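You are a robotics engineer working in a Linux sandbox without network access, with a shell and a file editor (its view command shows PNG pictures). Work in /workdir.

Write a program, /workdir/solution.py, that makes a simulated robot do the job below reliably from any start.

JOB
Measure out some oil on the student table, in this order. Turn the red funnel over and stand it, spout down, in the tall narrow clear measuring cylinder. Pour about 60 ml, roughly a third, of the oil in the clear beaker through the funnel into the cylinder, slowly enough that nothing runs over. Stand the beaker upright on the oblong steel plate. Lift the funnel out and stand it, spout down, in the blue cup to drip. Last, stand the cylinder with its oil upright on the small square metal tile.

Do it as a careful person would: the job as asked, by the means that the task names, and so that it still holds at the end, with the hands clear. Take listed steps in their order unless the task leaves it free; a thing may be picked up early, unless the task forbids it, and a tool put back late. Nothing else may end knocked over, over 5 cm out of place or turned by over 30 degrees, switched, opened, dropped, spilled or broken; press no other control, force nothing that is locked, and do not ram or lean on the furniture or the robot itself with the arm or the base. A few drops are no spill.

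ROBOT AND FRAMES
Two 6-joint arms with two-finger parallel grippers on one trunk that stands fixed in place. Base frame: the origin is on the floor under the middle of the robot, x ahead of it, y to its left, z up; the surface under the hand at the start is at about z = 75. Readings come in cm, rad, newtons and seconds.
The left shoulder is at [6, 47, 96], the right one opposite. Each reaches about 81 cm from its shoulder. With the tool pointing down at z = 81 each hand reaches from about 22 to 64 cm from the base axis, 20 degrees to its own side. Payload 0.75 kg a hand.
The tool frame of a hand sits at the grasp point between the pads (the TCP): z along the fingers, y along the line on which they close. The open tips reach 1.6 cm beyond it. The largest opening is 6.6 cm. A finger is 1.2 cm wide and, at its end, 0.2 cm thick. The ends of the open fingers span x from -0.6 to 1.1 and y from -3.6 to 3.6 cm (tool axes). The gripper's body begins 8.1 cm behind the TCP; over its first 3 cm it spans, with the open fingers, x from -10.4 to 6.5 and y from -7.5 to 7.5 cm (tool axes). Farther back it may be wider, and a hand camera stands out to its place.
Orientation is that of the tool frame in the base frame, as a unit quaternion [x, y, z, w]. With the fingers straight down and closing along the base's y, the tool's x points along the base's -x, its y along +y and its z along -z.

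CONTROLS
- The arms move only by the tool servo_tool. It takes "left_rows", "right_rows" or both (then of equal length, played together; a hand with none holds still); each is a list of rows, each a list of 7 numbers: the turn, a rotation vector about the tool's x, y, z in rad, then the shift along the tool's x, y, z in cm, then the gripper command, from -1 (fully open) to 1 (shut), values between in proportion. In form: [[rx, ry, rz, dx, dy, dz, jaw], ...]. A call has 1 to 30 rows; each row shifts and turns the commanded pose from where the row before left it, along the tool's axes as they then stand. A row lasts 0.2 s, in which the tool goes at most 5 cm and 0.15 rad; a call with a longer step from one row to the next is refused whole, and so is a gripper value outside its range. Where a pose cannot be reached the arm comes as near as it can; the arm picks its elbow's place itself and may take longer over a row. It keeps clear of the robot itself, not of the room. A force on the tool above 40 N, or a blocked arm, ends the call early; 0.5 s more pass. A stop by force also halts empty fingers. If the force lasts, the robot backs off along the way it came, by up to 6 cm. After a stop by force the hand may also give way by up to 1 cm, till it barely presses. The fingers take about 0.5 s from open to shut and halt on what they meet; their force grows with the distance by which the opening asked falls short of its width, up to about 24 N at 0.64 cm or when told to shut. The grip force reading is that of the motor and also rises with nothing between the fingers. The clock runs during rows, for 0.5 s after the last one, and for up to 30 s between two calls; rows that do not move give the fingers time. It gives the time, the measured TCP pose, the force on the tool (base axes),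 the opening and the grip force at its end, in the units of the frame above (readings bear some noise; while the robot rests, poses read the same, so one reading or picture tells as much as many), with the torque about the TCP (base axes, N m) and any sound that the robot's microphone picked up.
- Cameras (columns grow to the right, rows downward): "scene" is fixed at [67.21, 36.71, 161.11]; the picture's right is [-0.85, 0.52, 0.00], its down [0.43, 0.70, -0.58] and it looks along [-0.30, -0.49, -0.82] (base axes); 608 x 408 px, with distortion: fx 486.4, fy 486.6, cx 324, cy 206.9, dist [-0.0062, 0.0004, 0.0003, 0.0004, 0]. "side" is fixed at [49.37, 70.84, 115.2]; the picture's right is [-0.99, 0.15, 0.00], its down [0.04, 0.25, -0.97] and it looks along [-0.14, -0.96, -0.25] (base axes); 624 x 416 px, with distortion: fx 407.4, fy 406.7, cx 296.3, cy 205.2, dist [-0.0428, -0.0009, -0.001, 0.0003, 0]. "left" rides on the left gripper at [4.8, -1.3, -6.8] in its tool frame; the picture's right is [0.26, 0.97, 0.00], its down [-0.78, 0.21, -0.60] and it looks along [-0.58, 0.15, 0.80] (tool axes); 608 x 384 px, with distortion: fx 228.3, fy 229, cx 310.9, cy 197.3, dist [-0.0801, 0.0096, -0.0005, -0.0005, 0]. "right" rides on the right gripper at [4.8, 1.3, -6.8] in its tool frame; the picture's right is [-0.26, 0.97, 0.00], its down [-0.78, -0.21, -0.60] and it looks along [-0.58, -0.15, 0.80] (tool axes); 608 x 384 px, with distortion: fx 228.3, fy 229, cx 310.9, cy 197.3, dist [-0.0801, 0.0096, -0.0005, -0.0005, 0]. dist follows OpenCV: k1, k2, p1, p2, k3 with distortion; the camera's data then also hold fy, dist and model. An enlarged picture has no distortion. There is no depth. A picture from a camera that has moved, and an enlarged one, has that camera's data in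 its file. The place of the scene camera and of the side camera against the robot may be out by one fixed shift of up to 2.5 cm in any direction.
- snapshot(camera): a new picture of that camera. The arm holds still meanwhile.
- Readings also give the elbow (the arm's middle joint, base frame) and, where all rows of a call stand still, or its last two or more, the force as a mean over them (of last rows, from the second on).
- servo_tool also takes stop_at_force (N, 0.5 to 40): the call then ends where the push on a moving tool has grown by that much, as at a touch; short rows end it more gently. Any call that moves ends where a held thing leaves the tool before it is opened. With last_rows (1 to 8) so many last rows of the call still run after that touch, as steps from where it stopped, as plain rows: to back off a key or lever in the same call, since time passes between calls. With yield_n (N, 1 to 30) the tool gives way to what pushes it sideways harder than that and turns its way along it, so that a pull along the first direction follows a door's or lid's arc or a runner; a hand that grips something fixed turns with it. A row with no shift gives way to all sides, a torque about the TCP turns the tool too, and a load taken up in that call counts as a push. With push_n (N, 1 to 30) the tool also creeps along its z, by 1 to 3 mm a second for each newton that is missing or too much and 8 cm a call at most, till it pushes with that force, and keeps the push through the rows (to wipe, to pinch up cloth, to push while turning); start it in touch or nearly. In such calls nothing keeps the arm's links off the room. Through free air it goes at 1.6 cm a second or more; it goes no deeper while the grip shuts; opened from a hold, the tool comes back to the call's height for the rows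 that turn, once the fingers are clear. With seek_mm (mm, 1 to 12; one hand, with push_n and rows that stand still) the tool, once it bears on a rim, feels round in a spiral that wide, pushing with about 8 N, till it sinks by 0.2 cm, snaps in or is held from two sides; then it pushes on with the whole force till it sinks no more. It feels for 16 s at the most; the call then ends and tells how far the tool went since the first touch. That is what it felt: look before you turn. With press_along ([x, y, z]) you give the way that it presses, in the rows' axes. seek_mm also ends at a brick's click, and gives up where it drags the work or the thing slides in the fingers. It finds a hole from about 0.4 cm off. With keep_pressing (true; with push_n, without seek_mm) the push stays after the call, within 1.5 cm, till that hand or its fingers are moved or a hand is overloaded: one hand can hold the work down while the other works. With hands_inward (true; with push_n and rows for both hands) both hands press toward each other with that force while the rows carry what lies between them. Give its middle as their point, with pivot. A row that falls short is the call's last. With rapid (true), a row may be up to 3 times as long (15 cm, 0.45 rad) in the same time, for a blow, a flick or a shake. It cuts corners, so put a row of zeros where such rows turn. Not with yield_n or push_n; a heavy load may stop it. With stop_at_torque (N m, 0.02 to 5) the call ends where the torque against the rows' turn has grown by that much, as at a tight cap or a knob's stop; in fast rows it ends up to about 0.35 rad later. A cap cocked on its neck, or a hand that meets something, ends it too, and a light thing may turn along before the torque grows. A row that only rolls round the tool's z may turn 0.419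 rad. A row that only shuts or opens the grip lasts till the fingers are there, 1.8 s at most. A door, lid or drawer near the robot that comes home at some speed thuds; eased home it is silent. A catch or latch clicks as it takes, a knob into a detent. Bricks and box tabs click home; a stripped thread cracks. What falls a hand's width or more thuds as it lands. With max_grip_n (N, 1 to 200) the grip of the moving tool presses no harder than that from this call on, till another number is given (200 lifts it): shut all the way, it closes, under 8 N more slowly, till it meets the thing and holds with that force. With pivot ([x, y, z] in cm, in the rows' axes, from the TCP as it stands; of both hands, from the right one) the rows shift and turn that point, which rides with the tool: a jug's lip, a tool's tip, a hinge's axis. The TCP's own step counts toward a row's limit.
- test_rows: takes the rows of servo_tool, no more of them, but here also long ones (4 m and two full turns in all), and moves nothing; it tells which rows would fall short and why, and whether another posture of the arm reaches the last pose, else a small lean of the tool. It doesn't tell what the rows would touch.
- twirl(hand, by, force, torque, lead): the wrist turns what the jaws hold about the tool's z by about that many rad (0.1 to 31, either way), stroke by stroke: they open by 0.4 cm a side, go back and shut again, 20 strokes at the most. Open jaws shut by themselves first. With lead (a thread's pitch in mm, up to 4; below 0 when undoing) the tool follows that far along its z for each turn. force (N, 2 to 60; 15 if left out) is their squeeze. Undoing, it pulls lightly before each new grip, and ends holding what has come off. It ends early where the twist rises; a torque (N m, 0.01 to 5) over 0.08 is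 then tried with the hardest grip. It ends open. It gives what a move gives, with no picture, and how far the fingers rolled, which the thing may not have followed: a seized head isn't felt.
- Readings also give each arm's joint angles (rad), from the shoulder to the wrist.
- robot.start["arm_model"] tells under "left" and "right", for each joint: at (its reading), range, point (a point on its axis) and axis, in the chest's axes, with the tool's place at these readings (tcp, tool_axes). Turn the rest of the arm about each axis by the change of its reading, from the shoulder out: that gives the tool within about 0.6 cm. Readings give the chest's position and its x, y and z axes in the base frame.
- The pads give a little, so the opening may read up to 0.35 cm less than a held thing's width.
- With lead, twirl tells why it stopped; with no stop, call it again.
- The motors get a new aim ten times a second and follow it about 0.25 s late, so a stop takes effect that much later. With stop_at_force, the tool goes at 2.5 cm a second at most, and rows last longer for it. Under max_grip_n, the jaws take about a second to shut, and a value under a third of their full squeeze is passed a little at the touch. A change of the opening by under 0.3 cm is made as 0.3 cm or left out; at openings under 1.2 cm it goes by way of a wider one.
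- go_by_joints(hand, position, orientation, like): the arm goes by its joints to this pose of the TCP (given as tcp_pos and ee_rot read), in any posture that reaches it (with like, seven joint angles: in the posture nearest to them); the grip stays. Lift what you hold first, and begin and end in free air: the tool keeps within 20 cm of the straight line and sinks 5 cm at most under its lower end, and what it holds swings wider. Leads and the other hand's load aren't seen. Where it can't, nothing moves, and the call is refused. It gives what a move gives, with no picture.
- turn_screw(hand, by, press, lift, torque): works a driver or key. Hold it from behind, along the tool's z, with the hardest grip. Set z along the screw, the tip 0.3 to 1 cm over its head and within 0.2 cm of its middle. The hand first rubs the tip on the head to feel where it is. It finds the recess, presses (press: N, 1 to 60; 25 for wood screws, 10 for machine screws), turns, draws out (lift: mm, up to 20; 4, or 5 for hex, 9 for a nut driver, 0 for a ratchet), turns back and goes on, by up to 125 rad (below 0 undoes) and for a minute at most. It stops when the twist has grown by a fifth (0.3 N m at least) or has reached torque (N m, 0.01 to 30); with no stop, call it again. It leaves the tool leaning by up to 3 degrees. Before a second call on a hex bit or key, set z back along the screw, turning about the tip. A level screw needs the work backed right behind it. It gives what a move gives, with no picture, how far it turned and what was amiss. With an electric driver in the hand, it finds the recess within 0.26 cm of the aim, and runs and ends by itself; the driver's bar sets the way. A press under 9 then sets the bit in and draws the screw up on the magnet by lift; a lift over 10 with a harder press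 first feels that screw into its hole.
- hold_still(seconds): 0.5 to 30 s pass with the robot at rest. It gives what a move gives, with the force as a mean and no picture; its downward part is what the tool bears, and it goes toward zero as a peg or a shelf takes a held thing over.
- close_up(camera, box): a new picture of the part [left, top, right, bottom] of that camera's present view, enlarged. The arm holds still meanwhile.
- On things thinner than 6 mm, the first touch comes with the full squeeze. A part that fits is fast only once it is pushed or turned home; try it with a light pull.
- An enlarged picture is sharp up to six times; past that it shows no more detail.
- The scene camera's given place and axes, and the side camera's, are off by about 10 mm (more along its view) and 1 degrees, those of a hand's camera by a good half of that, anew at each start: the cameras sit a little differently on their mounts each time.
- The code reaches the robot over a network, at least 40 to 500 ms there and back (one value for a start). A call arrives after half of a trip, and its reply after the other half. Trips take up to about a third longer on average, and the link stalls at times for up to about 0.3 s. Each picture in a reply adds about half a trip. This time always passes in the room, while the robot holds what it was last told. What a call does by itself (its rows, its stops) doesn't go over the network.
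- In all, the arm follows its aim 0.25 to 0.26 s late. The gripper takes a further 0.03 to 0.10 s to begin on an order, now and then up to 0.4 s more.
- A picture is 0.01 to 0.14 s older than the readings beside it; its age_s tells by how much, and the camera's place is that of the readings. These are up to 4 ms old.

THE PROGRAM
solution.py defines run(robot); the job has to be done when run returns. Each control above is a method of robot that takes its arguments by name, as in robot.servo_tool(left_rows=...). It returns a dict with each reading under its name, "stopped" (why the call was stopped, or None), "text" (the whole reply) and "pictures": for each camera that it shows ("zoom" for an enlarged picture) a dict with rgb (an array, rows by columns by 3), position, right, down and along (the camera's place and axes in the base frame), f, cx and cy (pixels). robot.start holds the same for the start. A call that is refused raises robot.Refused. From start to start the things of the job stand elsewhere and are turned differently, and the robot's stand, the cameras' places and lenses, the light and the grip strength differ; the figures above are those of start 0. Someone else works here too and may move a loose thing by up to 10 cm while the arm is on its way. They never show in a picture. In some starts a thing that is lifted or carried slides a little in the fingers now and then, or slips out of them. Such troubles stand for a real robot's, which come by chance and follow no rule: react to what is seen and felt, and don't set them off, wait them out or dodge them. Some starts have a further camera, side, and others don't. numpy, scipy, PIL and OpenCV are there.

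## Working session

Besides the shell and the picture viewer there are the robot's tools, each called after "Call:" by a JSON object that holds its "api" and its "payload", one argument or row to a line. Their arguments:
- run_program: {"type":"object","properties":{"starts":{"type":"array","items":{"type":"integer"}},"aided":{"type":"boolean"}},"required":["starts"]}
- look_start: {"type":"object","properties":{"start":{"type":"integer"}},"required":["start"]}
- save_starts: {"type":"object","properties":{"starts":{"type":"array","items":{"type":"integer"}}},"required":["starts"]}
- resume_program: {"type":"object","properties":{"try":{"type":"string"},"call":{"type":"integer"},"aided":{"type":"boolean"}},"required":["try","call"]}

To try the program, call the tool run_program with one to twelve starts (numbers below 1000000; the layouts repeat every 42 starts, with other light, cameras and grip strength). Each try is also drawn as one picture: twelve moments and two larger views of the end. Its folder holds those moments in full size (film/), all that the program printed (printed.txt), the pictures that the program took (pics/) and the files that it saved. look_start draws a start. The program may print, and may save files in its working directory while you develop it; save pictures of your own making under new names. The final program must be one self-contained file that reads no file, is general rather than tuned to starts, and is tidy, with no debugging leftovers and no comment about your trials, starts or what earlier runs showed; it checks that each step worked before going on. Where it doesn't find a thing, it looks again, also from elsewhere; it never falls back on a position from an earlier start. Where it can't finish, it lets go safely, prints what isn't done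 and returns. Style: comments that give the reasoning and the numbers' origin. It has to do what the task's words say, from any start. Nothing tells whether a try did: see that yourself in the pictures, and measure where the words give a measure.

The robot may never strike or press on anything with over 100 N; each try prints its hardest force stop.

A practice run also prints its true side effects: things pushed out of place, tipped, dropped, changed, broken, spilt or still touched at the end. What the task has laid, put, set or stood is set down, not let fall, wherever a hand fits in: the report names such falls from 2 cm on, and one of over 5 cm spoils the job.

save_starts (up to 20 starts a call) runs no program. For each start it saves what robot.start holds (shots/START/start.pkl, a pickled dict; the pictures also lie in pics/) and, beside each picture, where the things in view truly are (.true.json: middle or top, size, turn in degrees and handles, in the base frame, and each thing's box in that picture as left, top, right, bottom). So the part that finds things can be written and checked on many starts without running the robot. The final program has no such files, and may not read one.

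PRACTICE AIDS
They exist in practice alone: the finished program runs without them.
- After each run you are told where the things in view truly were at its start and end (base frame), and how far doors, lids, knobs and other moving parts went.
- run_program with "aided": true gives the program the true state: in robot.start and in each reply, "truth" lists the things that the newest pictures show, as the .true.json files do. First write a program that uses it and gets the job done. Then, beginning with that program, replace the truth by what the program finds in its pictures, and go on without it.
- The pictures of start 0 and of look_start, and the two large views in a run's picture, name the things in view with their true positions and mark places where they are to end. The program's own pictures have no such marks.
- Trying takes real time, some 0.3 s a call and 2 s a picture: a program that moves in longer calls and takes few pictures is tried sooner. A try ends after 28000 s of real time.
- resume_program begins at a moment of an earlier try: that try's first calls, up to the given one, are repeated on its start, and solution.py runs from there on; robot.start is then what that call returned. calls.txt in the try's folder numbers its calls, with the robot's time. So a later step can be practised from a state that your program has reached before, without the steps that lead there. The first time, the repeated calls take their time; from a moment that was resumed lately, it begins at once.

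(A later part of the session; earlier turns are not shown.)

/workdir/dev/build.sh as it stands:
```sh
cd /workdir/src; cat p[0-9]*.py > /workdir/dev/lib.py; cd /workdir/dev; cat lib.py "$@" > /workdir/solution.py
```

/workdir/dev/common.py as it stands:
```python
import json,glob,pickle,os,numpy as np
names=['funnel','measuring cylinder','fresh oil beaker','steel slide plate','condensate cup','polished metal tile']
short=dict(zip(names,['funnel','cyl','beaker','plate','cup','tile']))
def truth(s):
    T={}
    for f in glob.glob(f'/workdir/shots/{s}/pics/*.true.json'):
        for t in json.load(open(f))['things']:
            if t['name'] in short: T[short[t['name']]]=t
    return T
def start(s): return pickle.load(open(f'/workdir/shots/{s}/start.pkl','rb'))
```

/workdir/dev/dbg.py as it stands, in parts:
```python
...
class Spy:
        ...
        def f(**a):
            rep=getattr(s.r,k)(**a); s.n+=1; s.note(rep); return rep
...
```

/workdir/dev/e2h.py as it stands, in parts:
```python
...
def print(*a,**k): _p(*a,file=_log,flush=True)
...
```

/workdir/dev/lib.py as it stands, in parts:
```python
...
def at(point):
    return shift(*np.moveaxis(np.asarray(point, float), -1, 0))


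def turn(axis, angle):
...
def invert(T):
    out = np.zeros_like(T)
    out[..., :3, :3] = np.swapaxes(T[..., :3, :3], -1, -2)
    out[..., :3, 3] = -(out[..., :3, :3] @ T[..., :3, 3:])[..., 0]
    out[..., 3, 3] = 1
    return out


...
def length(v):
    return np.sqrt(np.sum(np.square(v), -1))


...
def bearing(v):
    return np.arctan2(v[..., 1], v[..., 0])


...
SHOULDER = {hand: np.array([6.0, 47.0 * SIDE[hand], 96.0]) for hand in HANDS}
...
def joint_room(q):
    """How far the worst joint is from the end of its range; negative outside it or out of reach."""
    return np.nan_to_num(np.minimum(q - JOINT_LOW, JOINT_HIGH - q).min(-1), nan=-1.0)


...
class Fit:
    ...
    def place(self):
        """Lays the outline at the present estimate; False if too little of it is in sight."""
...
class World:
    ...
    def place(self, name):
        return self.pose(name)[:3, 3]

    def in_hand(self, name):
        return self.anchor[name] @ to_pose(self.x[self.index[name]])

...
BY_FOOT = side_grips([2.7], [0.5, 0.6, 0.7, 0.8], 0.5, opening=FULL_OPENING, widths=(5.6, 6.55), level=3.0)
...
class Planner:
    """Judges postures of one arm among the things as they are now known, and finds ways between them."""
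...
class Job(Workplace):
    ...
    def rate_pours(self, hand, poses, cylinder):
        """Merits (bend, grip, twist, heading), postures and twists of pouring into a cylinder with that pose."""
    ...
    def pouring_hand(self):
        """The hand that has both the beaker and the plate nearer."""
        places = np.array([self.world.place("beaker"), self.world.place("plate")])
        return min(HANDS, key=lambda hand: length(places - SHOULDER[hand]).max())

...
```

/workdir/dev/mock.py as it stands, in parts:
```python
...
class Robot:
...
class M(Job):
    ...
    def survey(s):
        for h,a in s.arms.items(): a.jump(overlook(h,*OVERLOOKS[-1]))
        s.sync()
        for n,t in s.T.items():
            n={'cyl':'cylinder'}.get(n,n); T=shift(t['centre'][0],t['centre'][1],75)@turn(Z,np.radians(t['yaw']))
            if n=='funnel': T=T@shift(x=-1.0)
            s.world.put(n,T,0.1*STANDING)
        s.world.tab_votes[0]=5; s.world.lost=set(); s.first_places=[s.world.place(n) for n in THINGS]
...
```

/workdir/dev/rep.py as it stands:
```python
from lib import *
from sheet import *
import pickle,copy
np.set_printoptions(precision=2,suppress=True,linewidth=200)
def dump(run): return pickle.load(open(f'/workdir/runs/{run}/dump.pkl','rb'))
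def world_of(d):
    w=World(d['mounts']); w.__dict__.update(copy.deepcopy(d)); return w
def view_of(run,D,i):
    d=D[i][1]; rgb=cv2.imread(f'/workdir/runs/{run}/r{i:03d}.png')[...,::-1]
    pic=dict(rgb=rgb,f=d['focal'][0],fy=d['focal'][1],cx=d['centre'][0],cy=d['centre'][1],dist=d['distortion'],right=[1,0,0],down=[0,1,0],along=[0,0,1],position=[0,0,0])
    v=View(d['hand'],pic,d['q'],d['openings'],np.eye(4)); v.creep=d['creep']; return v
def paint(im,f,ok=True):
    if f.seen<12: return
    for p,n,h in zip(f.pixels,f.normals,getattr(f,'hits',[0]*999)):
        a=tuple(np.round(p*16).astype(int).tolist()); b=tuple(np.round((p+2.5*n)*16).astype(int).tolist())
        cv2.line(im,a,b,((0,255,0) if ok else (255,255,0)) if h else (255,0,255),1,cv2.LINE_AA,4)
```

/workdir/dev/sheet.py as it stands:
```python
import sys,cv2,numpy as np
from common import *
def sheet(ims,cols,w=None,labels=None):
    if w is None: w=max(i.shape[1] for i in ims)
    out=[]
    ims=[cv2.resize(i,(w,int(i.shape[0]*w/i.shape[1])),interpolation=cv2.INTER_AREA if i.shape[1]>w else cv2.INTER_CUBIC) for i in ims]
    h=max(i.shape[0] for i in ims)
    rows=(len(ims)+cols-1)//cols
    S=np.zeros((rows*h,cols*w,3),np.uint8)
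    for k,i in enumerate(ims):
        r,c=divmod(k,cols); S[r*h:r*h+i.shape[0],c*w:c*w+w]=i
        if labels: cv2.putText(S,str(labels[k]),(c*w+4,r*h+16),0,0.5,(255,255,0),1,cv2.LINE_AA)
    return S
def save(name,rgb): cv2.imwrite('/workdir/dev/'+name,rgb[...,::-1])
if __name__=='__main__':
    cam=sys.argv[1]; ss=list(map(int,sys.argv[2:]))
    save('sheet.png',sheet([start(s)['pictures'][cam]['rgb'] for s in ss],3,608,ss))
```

Call:
{"api": "run_program", "payload": {
  "starts": [705,608],
  "aided": true
}}

```text
start 705: the program ran to its end; ended at 619 s after 290 calls; force stops 0; side effects: none; picture: runs/045_start705/film.png
truly, at the start (base frame, cm): funnel middle [50.3, -12.4, 81.2], turned -55.0 degrees; measuring cylinder middle [31.7, 7.1, 83.5], turned -177.0 degrees; fresh oil beaker middle [43.8, 28.6, 79.5], turned 36.0 degrees; steel slide plate middle [58.3, 16.1, 75.6], turned -179.0 degrees; condensate cup middle [51.8, 5.3, 79.5], turned 43.0 degrees; polished metal tile middle [40.2, 17.7, 75.4], turned 100.0 degrees
truly, at the end (base frame, cm): funnel middle [50.9, 5.4, 81.9], turned 176.0 degrees; measuring cylinder middle [40.4, 17.5, 84.4], turned -143.0 degrees; valve stand middle [769.3, -213.5, 115.4], turned -90.0 degrees; fresh oil beaker middle [58.6, 16.1, 80.7], turned -19.0 degrees; steel slide plate middle [58.3, 16.1, 75.6], turned -179.0 degrees; condensate cup middle [51.9, 5.3, 79.5], turned 43.0 degrees; polished metal tile middle [40.2, 17.7, 75.4], turned 100.0 degrees; exercise sheet middle [40.0, -46.0, 75.0], its own corners [[23.8, -37.7, 75.0], [26.8, -58.5, 75.0], [56.2, -54.3, 75.0], [53.2, -33.5, 75.0]], 100% lying open; index card middle [33.0, 52.0, 75.1], turned -86.0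 degrees
Trouble: false alarm beaker
Trouble: false alarm cylinder
Poured about 58 ml. All is done.

start 608: the program ran to its end; ended at 783 s after 382 calls; force stops 0; side effects: none; picture: runs/045_start608/film.png
truly, at the start (base frame, cm): funnel middle [35.9, -9.0, 81.2], turned 25.0 degrees; measuring cylinder middle [56.9, 6.8, 83.5], turned -101.0 degrees; fresh oil beaker middle [29.9, 23.3, 79.5], turned 96.0 degrees; steel slide plate middle [56.4, 30.4, 75.6], turned 60.0 degrees; condensate cup middle [51.3, -10.4, 79.5], turned 91.0 degrees; polished metal tile middle [42.1, 17.1, 75.4], turned -61.0 degrees
truly, at the end (base frame, cm): funnel middle [51.9, -9.6, 82.0], turned 52.0 degrees; measuring cylinder middle [42.3, 16.6, 84.4], turned -113.0 degrees; valve stand middle [769.3, -213.5, 115.4], turned -90.0 degrees; fresh oil beaker middle [56.3, 30.1, 80.7], turned -7.0 degrees; steel slide plate middle [56.4, 30.4, 75.6], turned 60.0 degrees; condensate cup middle [51.3, -10.4, 79.5], turned 91.0 degrees; polished metal tile middle [42.1, 17.1, 75.4], turned -61.0 degrees; exercise sheet middle [40.0, -46.0, 75.0], its own corners [[23.8, -37.7, 75.0], [26.8, -58.5, 75.0], [56.2, -54.3, 75.0], [53.2, -33.5, 75.0]], 100% lying open; index card middle [33.0, 52.0, 75.1], turned -86.0 degrees
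Trouble: false alarm beaker
Trouble: the beaker has swung in the fingers
Trouble: the beaker has swung in the fingers
Trouble: false alarm cylinder
Poured about 60 ml. All is done.
```

```bash
cd /workdir/runs; awk '/pick beaker/{f=1} /set_down beaker plate/{f=0} f' 045_start608/log.txt | grep -v '^   v[0-9]\|go r' | sed -e 's/fun \[[^]]*\] cyl \[[^]]*\]//; s/pla \[.*//' | cut -c1-130 | head -60; cd ../dev; cat > t9.py <<'E'
from rep import *
import sys
D=dump(sys.argv[1]); last=None
for i in range(len(D)):
    if D[i][2] is None: continue
    w=world_of(D[i][2])
    if 'beaker' in w.holder:
        g=invert(w.in_hand('beaker')); s='grip %s dip %.2f roll %.2f'%(g[:3,3].round(1),np.arcsin(-g[2,2]),np.arcsin(g[2,1]))
        if s!=last: print(i,D[i][0],s)
        last=s
E
python3 t9.py 045_start608 | head -30
```

```text
[71 t166] pick beaker
  [74] go l [ 0.45  0.47  1.51  0.47  1.2  -2.36] tcp [45. 20. 90.] miss 0.17
  [77] go l [ 0.24  0.73  1.71  0.69  1.48 -2.6 ] tcp [36. 27. 80.] miss 0.38
   gauge 5.69
  [87] shut left 6.22 miss 0.21
   err  bea [ 0.66  0.5  -0.16] tilt 1/0 z79.2
  [97] go l [ 0.46  0.42  1.49  0.88  1.26 -1.73] tcp [42. 13. 98.] miss 0.34
   err  bea [ 0.09  0.14 -0.2 ] tilt 12/13 z93.9
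   INJECT false alarm beaker
   err   bea [ 0.09  0.14 -0.2 ] tilt 12/13 z93.9 
[99] TROUBLE false alarm beaker ['next_step', 'pour', 'go_near', 'confirm']
[99 t219] recover
[100 t222] look_around
   locate beaker LOST
   locate beaker LOST
   err   bea [ 0.14  0.2  -0.1 ] tilt 12/13 z94.7 
   err  bea [0.21 0.08 0.18] tilt 12/13 z94.7
[113 t243] pour
  [117] go l [ 0.59  0.36  1.45  0.83  1.06 -1.4 ] tcp [ 42.   8. 101.] miss 0.35
   err  bea [0.54 1.12 0.41] tilt 12/14 z97.4
  [128] go l [ 0.69  0.39  1.5  -0.79  0.3   0.91] tcp [ 57.  11. 102.] miss 0.45
   err  bea [-0.11  0.63 -0.19] tilt 3/2 z98.7
   err   bea [-0.11  0.63 -0.19] tilt 3/2 z98.7 
[130] TROUBLE the beaker has swung in the fingers ['next_step', 'pour']
[130 t283] recover
   err  bea [0.4  0.57 0.01] tilt 3/2 z98.5
[133 t286] pour
   err  bea [0.29 0.46 0.01] tilt 3/2 z98.2
  [140] go l [ 0.9   0.59  1.18 -1.02  0.7   1.32] tcp [ 55.   4. 102.] miss 0.27
   err  bea [0.33 0.54 0.06] tilt 1/1 z99.2
   err   bea [0.33 0.54 0.06] tilt 1/1 z99.2 
[142] TROUBLE the beaker has swung in the fingers ['next_step', 'pour']
[142 t303] recover
   err  bea [ 0.36  0.56 -0.02] tilt 1/1 z99.2
[145 t306] put_away
[145 t306] set_down beaker
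  [150] go l [ 1.07  0.56  1.42 -1.24  0.71  1.77] tcp [46.  0. 96.] miss 0.68
   err  bea [0.31 0.46 0.26] tilt 4/5 z92.7
  [155] go l [ 1.02  0.72  1.69 -1.74  0.67  2.34] tcp [47.  6. 82.] miss 0.38
   err  bea [ 0.34  0.43 -0.06] tilt 1/2 z79.1
   err  bea [ 0.3   0.42 -0.1 ] tilt 0/1 z76.6
[165 t345] let_go beaker
[173 t362] pour
[173 t362] pick beaker
  [180] go l [ 0.56  0.59  1.92  1.76  0.51 -2.25] tcp [45. 12. 81.] miss 0.36
   gauge 5.64
  [194] shut left 6.32 miss 0.19
   err  bea [ 0.26  0.61 -0.15] tilt 1/1 z78.8
  [202] go l [ 0.79  0.39  1.67  0.89  0.5  -1.12] tcp [41.  2. 94.] miss 0.92
   err  bea [ 0.31  0.54 -0.16] tilt 3/3 z90.9
  [211] go l [ 0.83  0.5   1.23 -0.5   0.65  0.71] tcp [ 53.   5. 102.] miss 1.09
   err  bea [0.29 0.38 0.09] tilt 0/2 z98.6
[213 t438] dose left
   [225 t465] v82 tilt 36.6/36 holds 174 fill 5.64 level 0.25 ml 1.3
   [228 t477] v83 tilt 47.3/47 holds 144 fill 5.59 level 0.25 ml 1.3
   [231 t486] v84 tilt 54.9/55 holds 116 fill 5.59 level 1.85 ml 25.6
   [233 t492] v85 tilt 54.9/55 holds 116 fill 4.72 level 1.83 ml 25.3
   [236 t501] v86 tilt 61.2/61 holds 86 fill 4.74 level 3.71 ml 54.4
   [238 t506] v87 tilt 61.2/61 holds 86 fill 3.67 level 4.09 ml 60.4
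   [246 t527] v88 tilt 0.4/2 holds 242 fill 3.45 level 3.97 ml 58.5
35 90 grip [-0.1 -0.1  2.8] dip 0.60 roll -0.00
37 98 grip [-0.3 -0.4  2.9] dip 0.61 roll 0.01
39 101 grip [-0.2 -0.5  3.1] dip 0.52 roll 0.01
47 118 grip [-0.3 -0.4  2.7] dip 0.52 roll 0.02
49 129 grip [-1.2 -1.   2.7] dip 0.55 roll -0.00
51 132 grip [-1.  -0.9  3.3] dip 0.47 roll -0.00
53 136 grip [-0.8 -0.5  3.1] dip 0.50 roll -0.03
55 141 grip [-0.8 -0.5  3.1] dip 0.51 roll -0.04
57 144 grip [-0.8 -0.5  3. ] dip 0.52 roll -0.04
63 163 grip [-0.8 -0.5  3. ] dip 0.52 roll -0.03
74 196 grip [-0.1  0.1  2.8] dip 0.70 roll 0.00
76 203 grip [ 0.1 -0.1  2.8] dip 0.70 roll -0.00
78 212 grip [ 0.1 -0.1  2.9] dip 0.71 roll -0.00
94 268 grip [ 0.2 -0.   3.2] dip 0.69 roll 0.01
```

```bash
cd /workdir/dev; cat > m5.py <<'E'
import mock,sys
from mock import *
for k in range(42):
    r=Robot(start(k)); J=M(r); r.job=J; J.T=truth(k); J.survey()
    p=J.world.place('cylinder'); h=J.pouring_hand()
    m=J.rate_pours(h,BY_FOOT.poses,at(p))[0].max((0,2,3))
    print(k,h[0],'%.0f'%length((p-SHOULDER[h])[:2]),m.round(1),end=' | ' if k%2==0 else '\n')
E
python3 m5.py
```

```text
0 l 72 [-13.1  -inf  -inf  -inf] | 1 l 61 [-3.3 -3.7 -4.3 -4.3]
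2 l 65 [-4.4 -4.4 -4.4 -4.6] | 3 l 71 [-11.8  -inf  -inf  -inf]
4 l 66 [-4.4 -4.3 -4.4 -5.1] | 5 l 60 [-3.3 -3.2 -3.2 -3.7]
6 l 53 [-3.3 -3.2 -3.1 -3. ] | 7 l 64 [-4.4 -4.4 -4.3 -4.4]
8 l 62 [-3.4 -3.9 -4.3 -4.3] | 9 l 77 [-inf -inf -inf -inf]
10 l 57 [-3.3 -3.2 -3.1 -3. ] | 11 l 71 [ -5.3 -13.1  -inf  -inf]
12 l 61 [-3.3 -3.6 -4.3 -4.3] | 13 l 48 [-3.3 -3.2 -3.1 -2.9]
14 l 71 [ -6.6 -16.6  -inf  -inf] | 15 l 57 [-3.3 -3.2 -3.  -3. ]
16 l 79 [-inf -inf -inf -inf] | 17 l 54 [-3.3 -3.2 -3.1 -3. ]
18 l 67 [ -4.4  -4.4  -4.6 -10. ] | 19 l 63 [-4.5 -4.4 -4.3 -4.4]
20 l 65 [-4.4 -4.3 -4.3 -4.6] | 21 l 45 [-3.3 -3.2 -3.1 -2.9]
22 l 48 [-3.3 -3.2 -3.1 -3. ] | 23 l 63 [-4.5 -4.4 -4.3 -4.4]
24 l 58 [-3.3 -3.2 -3.1 -3. ] | 25 l 72 [-14.7  -inf  -inf  -inf]
26 l 60 [-3.3 -3.2 -3.3 -4.3] | 27 l 63 [-4.4 -4.4 -4.3 -4.4]
28 l 60 [-3.3 -3.3 -3.7 -4.4] | 29 l 49 [-3.3 -3.2 -3.1 -3. ]
30 l 59 [-3.3 -3.2 -3.2 -3.7] | 31 l 57 [-3.3 -3.2 -3.  -3. ]
32 l 66 [-4.4 -4.3 -4.4 -6.5] | 33 l 47 [-3.3 -3.2 -3.1 -2.9]
34 l 67 [-4.4 -4.4 -4.5 -8.7] | 35 l 58 [-3.3 -3.2 -3.1 -3. ]
36 l 66 [-4.4 -4.4 -4.3 -4.8] | 37 l 55 [-3.3 -3.2 -3.1 -3. ]
38 l 57 [-3.3 -3.2 -3.1 -3. ] | 39 l 59 [-3.3 -3.2 -3.1 -3.1]
40 l 57 [-3.3 -3.2 -3.1 -3. ] | 41 l 65 [-4.4 -4.4 -4.3 -4.4]
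```

```bash
cd /workdir/dev; cat > t10.py <<'E'
from rep import *
D=dump('045_start608')
class J(Job):
    def __init__(s,w): s.world=w
    def planner(s,hand): return Planner(s.world,hand,s.world.q[hand],{'left':6.2,'right':6.6},None)
for i in (45,47,49,51,53,55):
    w=world_of(D[i][2]); j=J(w); g=invert(w.in_hand('beaker')); f=turn(Z,-bearing(g[:3,2]))
    m,q,_=j.rate_pours('left',(f@g)[None],at(w.place('cylinder')))
    print(i,(f@g)[:3,3],'n ok',np.isfinite(m).sum())
    for c in [np.unravel_index(k,m.shape) for k in np.argsort(-m,axis=None)[:4]]: print('    ',np.array(c),'%.1f'%m[c],'elbow %.2f room %.2f bend %.2f'%(q[c][:,2].min(),joint_room(q[c]).min(),np.abs(q[c][:,4]).min()),q[c][0])
E
python3 t10.py
```

```text
45 [0.48 0.26 3.12] n ok 8
     [ 0  0  5 19] -7.5 elbow 0.95 room 0.48 bend 0.54 [ 0.4   0.68  0.99  0.98  0.91 -1.27]
     [0 0 2 4] -7.5 elbow 1.10 room 0.58 bend 0.59 [ 0.89  0.58  1.17 -0.98  0.72  1.21]
     [0 0 2 3] -7.8 elbow 1.16 room 0.60 bend 0.47 [ 0.83  0.48  1.34 -0.88  0.47  1.03]
     [0 0 2 5] -8.1 elbow 0.89 room 0.44 bend 0.49 [ 0.94  0.72  0.91 -0.99  0.99  1.27]
47 [0.47 0.18 2.74] n ok 3
     [ 0  0  5 23] -8.3 elbow 0.88 room 0.44 bend 0.32 [ 0.69  0.4   1.48 -0.81  0.32  0.9 ]
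     [0 0 2 0] -11.6 elbow 0.72 room 0.32 bend 0.48 [ 0.58  0.42  1.45  1.    0.48 -1.21]
     [ 0  0  5 24] -17.0 elbow 0.58 room 0.18 bend 0.56 [ 0.77  0.43  1.43 -1.05  0.56  1.26]
     [ 1  0  7 22] -inf elbow 0.75 room 0.15 bend 1.33 [ 0.87  0.82  0.75  2.11 -1.33 -1.74]
49 [1.54 0.12 2.75] n ok 0
     [0 0 0 0] -inf elbow nan room -1.00 bend nan [nan nan nan nan nan nan]
     [0 0 0 1] -inf elbow nan room -1.00 bend nan [nan nan nan nan nan nan]
     [0 0 0 2] -inf elbow 0.75 room 0.20 bend 1.24 [ 0.5   0.81  0.76  0.98  1.24 -1.35]
     [0 0 0 3] -inf elbow 0.96 room 0.29 bend 0.99 [ 0.53  0.7   0.96  0.96  0.99 -1.28]
51 [1.36 0.09 3.32] n ok 0
     [0 0 0 0] -inf elbow nan room -1.00 bend nan [nan nan nan nan nan nan]
     [0 0 0 1] -inf elbow 0.38 room -0.02 bend 1.52 [ 0.46  1.    0.42  1.09  1.52 -1.36]
     [0 0 0 2] -inf elbow 0.83 room 0.23 bend 1.22 [ 0.48  0.78  0.83  1.08  1.22 -1.43]
     [0 0 0 3] -inf elbow 1.03 room 0.32 bend 0.96 [ 0.52  0.67  1.03  1.09  0.96 -1.39]
53 [ 0.93 -0.05  3.06] n ok 4
     [0 0 2 4] -7.9 elbow 1.08 room 0.56 bend 0.57 [ 0.9   0.6   1.16 -1.02  0.72  1.29]
     [0 0 2 3] -8.3 elbow 1.15 room 0.59 bend 0.46 [ 0.84  0.49  1.33 -0.94  0.46  1.14]
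     [0 0 2 0] -11.3 elbow 0.72 room 0.32 bend 0.46 [ 0.59  0.42  1.45  1.05  0.46 -1.19]
     [ 0  0  5 24] -18.1 elbow 0.59 room 0.19 bend 0.56 [ 0.77  0.44  1.42 -1.09  0.56  1.35]
55 [ 0.92 -0.05  3.06] n ok 1
     [0 0 2 0] -13.3 elbow 0.68 room 0.28 bend 0.47 [ 0.59  0.42  1.44  1.    0.47 -1.14]
     [ 1  0  7 22] -inf elbow 0.70 room 0.17 bend 1.33 [ 0.86  0.84  0.71  2.1  -1.33 -1.69]
     [ 1  0  7 23] -inf elbow nan room -1.00 bend nan [nan nan nan nan nan nan]
     [ 1  0  7 24] -inf elbow nan room -1.00 bend nan [nan nan nan nan nan nan]
```

```bash
cd /workdir/dev; bash build.sh; awk 'length>120{print FILENAME": "FNR": "length}' ../solution.py; diff sol_042.py ../solution.py; cp ../solution.py sol_046.py
```

```text
1334a1335
>         self.slid = set()         # glasses that were felt to slide, and have not been seen since
1372a1374
>                 self.slid.add(glass)
1539a1542
>         self.slid.discard(name)
1601a1605,1608
>         # Before a dark background a glass hardly shows.  If the fingers hold it and felt no slide, it sits as it did.
>         unmoved = world.lost.intersection(world.holder, GLASSES) - self.slid
>         world.lost -= unmoved
>         self.rechecked |= unmoved
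```

Call:
{"api": "run_program", "payload": {
  "starts": [712,713,714,715,716,717,718,719,720,721,722,723]
}}

```text
start 712: the program ran to its end; ended at 590 s after 262 calls; force stops 0; side effects: none; picture: runs/046_start712/film.png
truly, at the start (base frame, cm): funnel middle [35.6, -12.4, 81.2], turned 134.0 degrees; measuring cylinder middle [48.5, 8.6, 83.5], turned -74.0 degrees; fresh oil beaker middle [46.6, 17.9, 79.5], turned 102.0 degrees; steel slide plate middle [59.9, 19.9, 75.6], turned 16.0 degrees; condensate cup middle [52.0, -12.5, 79.5], turned 142.0 degrees; polished metal tile middle [31.6, 9.2, 75.4], turned -92.0 degrees; index card middle [33.0, 42.0, 75.1], turned -86.0 degrees
truly, at the end (base frame, cm): funnel middle [51.8, -13.4, 81.9], turned -108.0 degrees; measuring cylinder middle [32.0, 9.1, 84.4], turned -111.0 degrees; valve stand middle [769.3, -223.5, 115.4], turned -90.0 degrees; fresh oil beaker middle [60.1, 20.0, 80.7], turned 47.0 degrees; steel slide plate middle [59.9, 19.9, 75.6], turned 16.0 degrees; condensate cup middle [52.0, -12.5, 79.5], turned 142.0 degrees; polished metal tile middle [31.6, 9.2, 75.4], turned -92.0 degrees; index card middle [33.0, 42.0, 75.1], turned -86.0 degrees; index card middle [50.0, 40.0, 75.1], turned -96.0 degrees
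Poured about 58 ml. All is done.

start 713: the program ran to its end; ended at 523 s after 268 calls; force stops 0; side effects: none; picture: runs/046_start713/film.png
truly, at the start (base frame, cm): funnel middle [52.9, -20.0, 81.2], turned -8.0 degrees; measuring cylinder middle [41.5, -7.1, 83.5], turned -15.0 degrees; fresh oil beaker middle [40.5, 5.9, 79.5], turned 32.0 degrees; steel slide plate middle [55.7, 20.0, 75.6], turned -128.0 degrees; condensate cup middle [55.3, 0.0, 79.5], turned -120.0 degrees; polished metal tile middle [26.5, 3.8, 75.4], turned -144.0 degrees
truly, at the end (base frame, cm): funnel middle [55.9, 0.8, 82.0], turned 52.0 degrees; measuring cylinder middle [26.7, 3.9, 84.4], turned 21.0 degrees; valve stand middle [769.2, -213.7, 115.4], turned -90.0 degrees; fresh oil beaker middle [55.7, 19.7, 80.7], turned 167.0 degrees; steel slide plate middle [55.7, 20.0, 75.6], turned -128.0 degrees; condensate cup middle [55.3, 0.0, 79.5], turned -120.0 degrees; polished metal tile middle [26.5, 3.8, 75.4], turned -144.0 degrees; exercise sheet middle [40.0, -46.0, 75.0], its own corners [[23.8, -37.7, 75.0], [26.7, -58.5, 75.0], [56.2, -54.3, 75.0], [53.2, -33.5, 75.0]], 100% lying open; index card middle [33.0, 52.0, 75.1], turned -86.0 degrees; index card middle [50.0, 50.0, 75.1], turned -96.0 degrees
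Poured about 57 ml. All is done.

start 714: the program ran to its end; ended at 641 s after 286 calls; force stops 0; side effects: none; picture: runs/046_start714/film.png
truly, at the start (base frame, cm): funnel middle [41.0, -24.0, 81.2], turned 149.0 degrees; measuring cylinder middle [51.8, -8.1, 83.5], turned 113.0 degrees; fresh oil beaker middle [28.2, 14.8, 79.5], turned 88.0 degrees; steel slide plate middle [56.7, 12.1, 75.6], turned 121.0 degrees; condensate cup middle [58.2, -18.3, 79.5], turned 118.0 degrees; polished metal tile middle [38.2, -4.7, 75.4], turned 96.0 degrees
truly, at the end (base frame, cm): funnel middle [57.5, -18.8, 81.9], turned -159.0 degrees; measuring cylinder middle [38.4, -4.9, 84.4], turned 125.0 degrees; valve stand middle [769.3, -218.5, 115.4], turned -90.0 degrees; fresh oil beaker middle [57.3, 11.7, 80.7], turned 171.0 degrees; steel slide plate middle [56.7, 12.1, 75.6], turned 121.0 degrees; condensate cup middle [58.3, -18.4, 79.5], turned 118.0 degrees; polished metal tile middle [38.2, -4.7, 75.4], turned 95.0 degrees; index card middle [33.0, 47.0, 75.1], turned -86.0 degrees; exercise sheet middle [40.0, -51.0, 75.0], its own corners [[23.8, -42.7, 75.0], [26.8, -63.5, 75.0], [56.2, -59.3, 75.0], [53.2, -38.5, 75.0]], 100% lying open; index card middle [50.0, 45.0, 75.1], turned -96.0 degrees
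Poured about 61 ml. All is done.

start 715: the program ran to its end; ended at 527 s after 272 calls; force stops 0; side effects: none; picture: runs/046_start715/film.png
truly, at the start (base frame, cm): funnel middle [33.7, -10.3, 81.2], turned -106.0 degrees; measuring cylinder middle [47.0, 1.5, 83.5], turned -173.0 degrees; fresh oil beaker middle [43.0, 13.7, 79.5], turned -131.0 degrees; steel slide plate middle [62.3, 23.8, 75.6], turned 56.0 degrees; condensate cup middle [49.9, -10.7, 79.5], turned -28.0 degrees; polished metal tile middle [30.6, 16.0, 75.4], turned -82.0 degrees
truly, at the end (base frame, cm): funnel middle [49.2, -10.2, 81.9], turned 166.0 degrees; measuring cylinder middle [30.7, 15.7, 84.4], turned 133.0 degrees; valve stand middle [769.2, -208.7, 115.4], turned -90.0 degrees; fresh oil beaker middle [62.7, 23.9, 80.7], turned -45.0 degrees; steel slide plate middle [62.3, 23.8, 75.6], turned 56.0 degrees; condensate cup middle [49.9, -10.7, 79.5], turned -27.0 degrees; polished metal tile middle [30.6, 16.0, 75.4], turned -82.0 degrees; exercise sheet middle [40.0, -41.0, 75.0], its own corners [[23.8, -32.7, 75.0], [26.7, -53.5, 75.0], [56.2, -49.3, 75.0], [53.2, -28.5, 75.0]], 100% lying open
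Trouble: the cylinder has moved
Poured about 59 ml. All is done.

start 716: the program ran to its end; ended at 881 s after 411 calls; force stops 0; side effects: none; picture: runs/046_start716/film.png
truly, at the start (base frame, cm): funnel middle [29.8, -1.9, 81.2], turned 128.0 degrees; measuring cylinder middle [44.2, -5.8, 83.5], turned 56.0 degrees; fresh oil beaker middle [39.7, 27.2, 79.5], turned 36.0 degrees; steel slide plate middle [59.0, 28.6, 75.6], turned 39.0 degrees; condensate cup middle [56.1, 7.7, 79.5], turned -163.0 degrees; polished metal tile middle [28.6, 22.6, 75.4], turned 72.0 degrees
truly, at the end (base frame, cm): funnel middle [56.9, 8.3, 82.0], turned 40.0 degrees; measuring cylinder middle [28.7, 22.2, 84.4], turned -51.0 degrees; valve stand middle [769.3, -198.5, 115.4], turned -90.0 degrees; fresh oil beaker middle [59.6, 28.5, 80.7], turned 114.0 degrees; steel slide plate middle [59.0, 28.6, 75.6], turned 39.0 degrees; condensate cup middle [56.2, 7.7, 79.5], turned -163.0 degrees; polished metal tile middle [28.6, 22.6, 75.4], turned 73.0 degrees; exercise sheet middle [40.0, -31.0, 75.0], its own corners [[23.8, -22.7, 75.0], [26.8, -43.5, 75.0], [56.2, -39.3, 75.0], [53.2, -18.5, 75.0]], 100% lying open
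Trouble: the beaker has slid in the fingers
Trouble: the beaker has moved
Trouble: not seen in place: plate
Poured about 62 ml. All is done.

start 717: the program ran to its end; ended at 651 s after 316 calls; force stops 0; side effects: none; picture: runs/046_start717/film.png
truly, at the start (base frame, cm): funnel middle [31.7, -5.7, 81.2], turned -85.0 degrees; measuring cylinder middle [54.3, -5.7, 83.5], turned -88.0 degrees; fresh oil beaker middle [46.5, 24.1, 79.5], turned 125.0 degrees; steel slide plate middle [60.6, 14.2, 75.6], turned 34.0 degrees; condensate cup middle [63.7, -4.1, 79.5], turned -7.0 degrees; polished metal tile middle [34.8, 7.8, 75.4], turned 151.0 degrees
truly, at the end (base frame, cm): funnel middle [63.3, -4.9, 81.9], turned -116.0 degrees; measuring cylinder middle [34.9, 7.5, 84.4], turned -52.0 degrees; valve stand middle [774.3, -213.5, 115.4], turned -90.0 degrees; fresh oil beaker middle [60.8, 13.8, 80.7], turned 149.0 degrees; steel slide plate middle [60.6, 14.2, 75.6], turned 34.0 degrees; condensate cup middle [63.7, -4.1, 79.5], turned -7.0 degrees; polished metal tile middle [34.8, 7.8, 75.4], turned 151.0 degrees; exercise sheet middle [45.0, -46.0, 75.0], its own corners [[28.8, -37.7, 75.0], [31.8, -58.5, 75.0], [61.2, -54.3, 75.0], [58.2, -33.5, 75.0]], 100% lying open; index card middle [38.0, 52.0, 75.1], turned -86.0 degrees
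Poured about 62 ml. All is done.

start 718: the program ran to its end; ended at 543 s after 250 calls; force stops 0; side effects: none; picture: runs/046_start718/film.png
truly, at the start (base frame, cm): funnel middle [42.4, -21.1, 81.2], turned -33.0 degrees; measuring cylinder middle [51.1, -0.6, 83.5], turned 54.0 degrees; fresh oil beaker middle [38.9, 9.6, 79.5], turned -152.0 degrees; steel slide plate middle [56.6, 15.6, 75.6], turned -106.0 degrees; condensate cup middle [59.1, -18.9, 79.5], turned 85.0 degrees; polished metal tile middle [31.3, -5.3, 75.4], turned -2.0 degrees
truly, at the end (base frame, cm): funnel middle [58.3, -18.2, 82.0], turned 153.0 degrees; measuring cylinder middle [31.7, -5.1, 84.4], turned 90.0 degrees; valve stand middle [769.2, -213.7, 115.4], turned -90.0 degrees; fresh oil beaker middle [56.7, 15.7, 80.7], turned -113.0 degrees; steel slide plate middle [56.6, 15.6, 75.6], turned -106.0 degrees; condensate cup middle [59.1, -18.8, 79.5], turned 85.0 degrees; polished metal tile middle [31.3, -5.3, 75.4], turned -2.0 degrees; exercise sheet middle [40.0, -46.0, 75.0], its own corners [[23.8, -37.7, 75.0], [26.7, -58.5, 75.0], [56.2, -54.3, 75.0], [53.2, -33.5, 75.0]], 100% lying open; index card middle [33.0, 52.0, 75.1], turned -86.0 degrees
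Poured about 58 ml. All is done.

start 719: the program ran to its end; ended at 507 s after 252 calls; force stops 0; side effects: none; picture: runs/046_start719/film.png
truly, at the start (base frame, cm): funnel middle [39.6, -18.3, 81.2], turned 3.0 degrees; measuring cylinder middle [37.0, -3.9, 83.5], turned 8.0 degrees; fresh oil beaker middle [32.4, 23.4, 79.5], turned -138.0 degrees; steel slide plate middle [47.2, 13.3, 75.6], turned 87.0 degrees; condensate cup middle [54.8, -6.6, 79.5], turned -115.0 degrees; polished metal tile middle [30.8, 13.9, 75.4], turned -96.0 degrees
truly, at the end (base frame, cm): funnel middle [55.4, -5.6, 82.0], turned 56.0 degrees; measuring cylinder middle [30.9, 13.4, 84.4], turned -5.0 degrees; valve stand middle [769.2, -218.7, 115.4], turned -90.0 degrees; fresh oil beaker middle [47.4, 13.1, 80.7], turned -97.0 degrees; steel slide plate middle [47.2, 13.3, 75.6], turned 87.0 degrees; condensate cup middle [54.8, -6.5, 79.5], turned -116.0 degrees; polished metal tile middle [30.8, 13.9, 75.4], turned -96.0 degrees; index card middle [33.0, 47.0, 75.1], turned -86.0 degrees; exercise sheet middle [40.0, -51.0, 75.0], its own corners [[23.8, -42.7, 75.0], [26.7, -63.5, 75.0], [56.2, -59.3, 75.0], [53.2, -38.5, 75.0]], 100% lying open; index card middle [50.0, 45.0, 75.1], turned -96.0 degrees
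Poured about 59 ml. All is done.

start 720: the program ran to its end; ended at 559 s after 258 calls; force stops 0; side effects: none; picture: runs/046_start720/film.png
truly, at the start (base frame, cm): funnel middle [41.4, -7.0, 81.2], turned -118.0 degrees; measuring cylinder middle [28.7, -0.7, 83.5], turned -14.0 degrees; fresh oil beaker middle [41.0, 31.5, 79.5], turned -148.0 degrees; steel slide plate middle [59.3, 20.0, 75.6], turned 167.0 degrees; condensate cup middle [57.4, 0.7, 79.5], turned -18.0 degrees; polished metal tile middle [28.9, 15.5, 75.4], turned -24.0 degrees
truly, at the end (base frame, cm): funnel middle [56.6, 0.1, 82.0], turned -140.0 degrees; measuring cylinder middle [29.3, 15.3, 84.4], turned -13.0 degrees; valve stand middle [769.3, -208.5, 115.4], turned -90.0 degrees; fresh oil beaker middle [59.4, 20.4, 80.7], turned 147.0 degrees; steel slide plate middle [59.3, 20.0, 75.6], turned 167.0 degrees; condensate cup middle [57.4, 0.7, 79.5], turned -19.0 degrees; polished metal tile middle [28.9, 15.5, 75.4], turned -24.0 degrees; exercise sheet middle [40.0, -41.0, 75.0], its own corners [[23.8, -32.7, 75.0], [26.8, -53.5, 75.0], [56.2, -49.3, 75.0], [53.2, -28.5, 75.0]], 100% lying open
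Poured about 57 ml. All is done.

start 721: the program ran to its end; ended at 592 s after 259 calls; force stops 0; side effects: none; picture: runs/046_start721/film.png
truly, at the start (base frame, cm): funnel middle [39.6, -8.5, 81.2], turned -93.0 degrees; measuring cylinder middle [51.2, 1.5, 83.5], turned -152.0 degrees; fresh oil beaker middle [48.9, 23.6, 79.5], turned 20.0 degrees; steel slide plate middle [64.0, 23.8, 75.6], turned 45.0 degrees; condensate cup middle [56.7, -8.5, 79.5], turned 102.0 degrees; polished metal tile middle [33.9, 14.1, 75.4], turned 12.0 degrees
truly, at the end (base frame, cm): funnel middle [55.8, -8.2, 82.0], turned 167.0 degrees; measuring cylinder middle [33.8, 14.1, 84.4], turned -151.0 degrees; valve stand middle [774.2, -203.7, 115.4], turned -90.0 degrees; fresh oil beaker middle [64.2, 23.6, 80.7], turned 39.0 degrees; steel slide plate middle [64.0, 23.8, 75.6], turned 45.0 degrees; condensate cup middle [56.7, -8.6, 79.5], turned 102.0 degrees; polished metal tile middle [33.9, 14.1, 75.4], turned 12.0 degrees; exercise sheet middle [45.0, -36.0, 75.0], its own corners [[28.8, -27.7, 75.0], [31.7, -48.5, 75.0], [61.2, -44.3, 75.0], [58.2, -23.5, 75.0]], 100% lying open
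Poured about 60 ml. All is done.

start 722: the program ran to its end; ended at 525 s after 251 calls; force stops 0; side effects: none; picture: runs/046_start722/film.png
truly, at the start (base frame, cm): funnel middle [32.9, -7.8, 81.2], turned 73.0 degrees; measuring cylinder middle [46.8, 0.9, 83.5], turned 43.0 degrees; fresh oil beaker middle [48.9, 11.3, 79.5], turned -172.0 degrees; steel slide plate middle [51.6, 22.4, 75.6], turned -158.0 degrees; condensate cup middle [60.4, 5.0, 79.5], turned -90.0 degrees; polished metal tile middle [36.7, 8.1, 75.4], turned 70.0 degrees
truly, at the end (base frame, cm): funnel middle [61.0, 5.9, 82.0], turned 64.0 degrees; measuring cylinder middle [37.1, 8.0, 84.4], turned 32.0 degrees; valve stand middle [774.2, -203.7, 115.4], turned -90.0 degrees; fresh oil beaker middle [52.0, 22.7, 80.7], turned -115.0 degrees; steel slide plate middle [51.6, 22.4, 75.6], turned -158.0 degrees; condensate cup middle [60.5, 5.0, 79.5], turned -90.0 degrees; polished metal tile middle [36.7, 8.1, 75.4], turned 70.0 degrees; exercise sheet middle [45.0, -36.0, 75.0], its own corners [[28.8, -27.7, 75.0], [31.7, -48.5, 75.0], [61.2, -44.3, 75.0], [58.2, -23.5, 75.0]], 100% lying open
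Poured about 57 ml. All is done.

start 723: the program ran to its end; ended at 544 s after 290 calls; force stops 0; side effects: none; picture: runs/046_start723/film.png
truly, at the start (base frame, cm): funnel middle [43.7, -11.7, 81.2], turned 172.0 degrees; measuring cylinder middle [56.1, -11.8, 83.5], turned 11.0 degrees; fresh oil beaker middle [52.0, 1.6, 79.5], turned 77.0 degrees; steel slide plate middle [54.0, 23.9, 75.6], turned 116.0 degrees; condensate cup middle [56.5, -19.6, 79.5], turned -90.0 degrees; polished metal tile middle [24.9, 4.3, 75.4], turned -50.0 degrees
truly, at the end (base frame, cm): funnel middle [55.9, -20.7, 82.0], turned -122.0 degrees; measuring cylinder middle [25.4, 4.2, 84.4], turned -15.0 degrees; valve stand middle [769.3, -213.5, 115.4], turned -90.0 degrees; fresh oil beaker middle [53.8, 23.6, 80.7], turned 79.0 degrees; steel slide plate middle [54.0, 23.9, 75.6], turned 116.0 degrees; condensate cup middle [56.4, -19.7, 79.5], turned -90.0 degrees; polished metal tile middle [24.9, 4.3, 75.4], turned -49.0 degrees; exercise sheet middle [40.0, -46.0, 75.0], its own corners [[23.8, -37.7, 75.0], [26.8, -58.5, 75.0], [56.2, -54.3, 75.0], [53.2, -33.5, 75.0]], 100% lying open; index card middle [33.0, 52.0, 75.1], turned -86.0 degrees
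Poured about 58 ml. All is done.
```

```bash
cd /workdir; ls; cmp solution.py dev/sol_046.py && echo same; ls tries 2>/dev/null | tail -20; cat dev/sh.py
```

```text
dev
pics
runs
shots
solution.py
src
src_015
src_016
src_024
src_025
src_026
src_034
src_040
src_042
start0
same
import sys,glob
from sheet import *
run=sys.argv[1]; cols=int(sys.argv[2]); ks=sys.argv[3:]
ims=[]
for k in ks:
    f=f'/workdir/runs/{run}/v{int(k):03d}.jpg' if k.isdigit() else glob.glob(f'/workdir/runs/{run}/{k}*g')[0]
    ims.append(cv2.imread(f)[...,::-1])
save('s1.png',sheet(ims,cols,608 if cols>1 else None,ks))
```

```bash
cd /workdir; ls runs | tail -30; ls runs/046* | head -80
```

```text
041_start606
041_start607
041_start608
042_start700
042_start701
042_start702
042_start703
042_start704
042_start705
042_start706
042_start707
042_start708
042_start709
042_start710
042_start711
044_start705
045_start608
045_start705
046_start712
046_start713
046_start714
046_start715
046_start716
046_start717
046_start718
046_start719
046_start720
046_start721
046_start722
046_start723
runs/046_start712:
calls.txt
film
film.png
pics
printed.txt
solution.py

runs/046_start713:
calls.txt
film
film.png
pics
printed.txt
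solution.py

runs/046_start714:
calls.txt
film
film.png
pics
printed.txt
solution.py

runs/046_start715:
calls.txt
film
film.png
pics
printed.txt
solution.py

runs/046_start716:
calls.txt
film
film.png
pics
printed.txt
solution.py

runs/046_start717:
calls.txt
film
film.png
pics
printed.txt
solution.py

runs/046_start718:
calls.txt
film
film.png
pics
printed.txt
solution.py

runs/046_start719:
calls.txt
film
film.png
pics
printed.txt
solution.py

runs/046_start720:
calls.txt
film
film.png
pics
printed.txt
solution.py

runs/046_start721:
calls.txt
film
film.png
pics
printed.txt
solution.py
```

```bash
cd /workdir; cat runs/046_start715/printed.txt; echo ------; cat runs/046_start716/printed.txt; ls runs/046_start716/pics | tail -8
```

```text
Trouble: the cylinder has moved
Poured about 59 ml. All is done.
------
Trouble: the beaker has slid in the fingers
Trouble: the beaker has moved
Trouble: not seen in place: plate
Poured about 62 ml. All is done.
450_right.json
450_right.png
454_right.json
454_right.png
460_left.json
460_left.png
461_right.json
461_right.png
```

View /workdir/runs/046_start716/film.png

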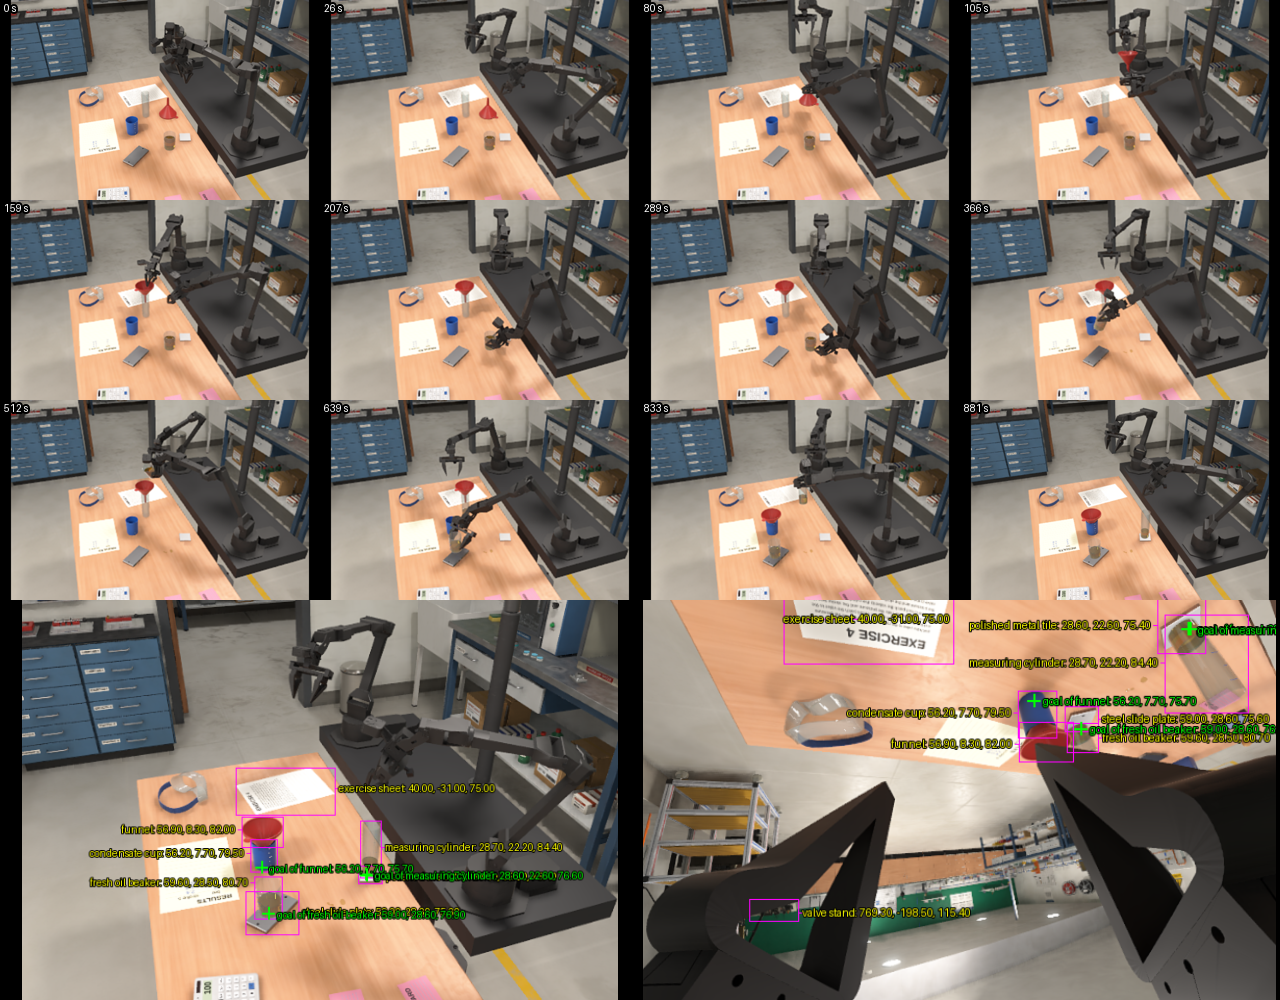

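```bash
cd /workdir/dev; cat > zs.py <<'EOF'
import sys,glob
from sheet import *
ims=[];ks=[]
for d in sorted(glob.glob(f'/workdir/runs/{sys.argv[1]}_start*')):
    z=sorted(glob.glob(d+'/pics/*_zoom.png'))
    if not z: continue
    im=cv2.imread(z[-1])[...,::-1]
    print(d,len(z),z[-1].split('/')[-1],im.shape)
    ims.append(im);ks.append(d[-3:])
save('s1.png',sheet(ims,4,400,ks))
EOF
python3 zs.py 046
```

```text
/workdir/runs/046_start712 10 182_zoom.png (384, 608, 3)
/workdir/runs/046_start713 8 179_zoom.png (384, 608, 3)
/workdir/runs/046_start714 7 209_zoom.png (384, 608, 3)
/workdir/runs/046_start715 10 170_zoom.png (384, 608, 3)
/workdir/runs/046_start716 10 307_zoom.png (384, 608, 3)
/workdir/runs/046_start717 10 235_zoom.png (384, 608, 3)
/workdir/runs/046_start718 7 164_zoom.png (384, 608, 3)
/workdir/runs/046_start719 8 165_zoom.png (384, 608, 3)
/workdir/runs/046_start720 7 171_zoom.png (384, 608, 3)
/workdir/runs/046_start721 7 172_zoom.png (384, 608, 3)
/workdir/runs/046_start722 8 168_zoom.png (384, 608, 3)
/workdir/runs/046_start723 9 206_zoom.png (384, 608, 3)
```

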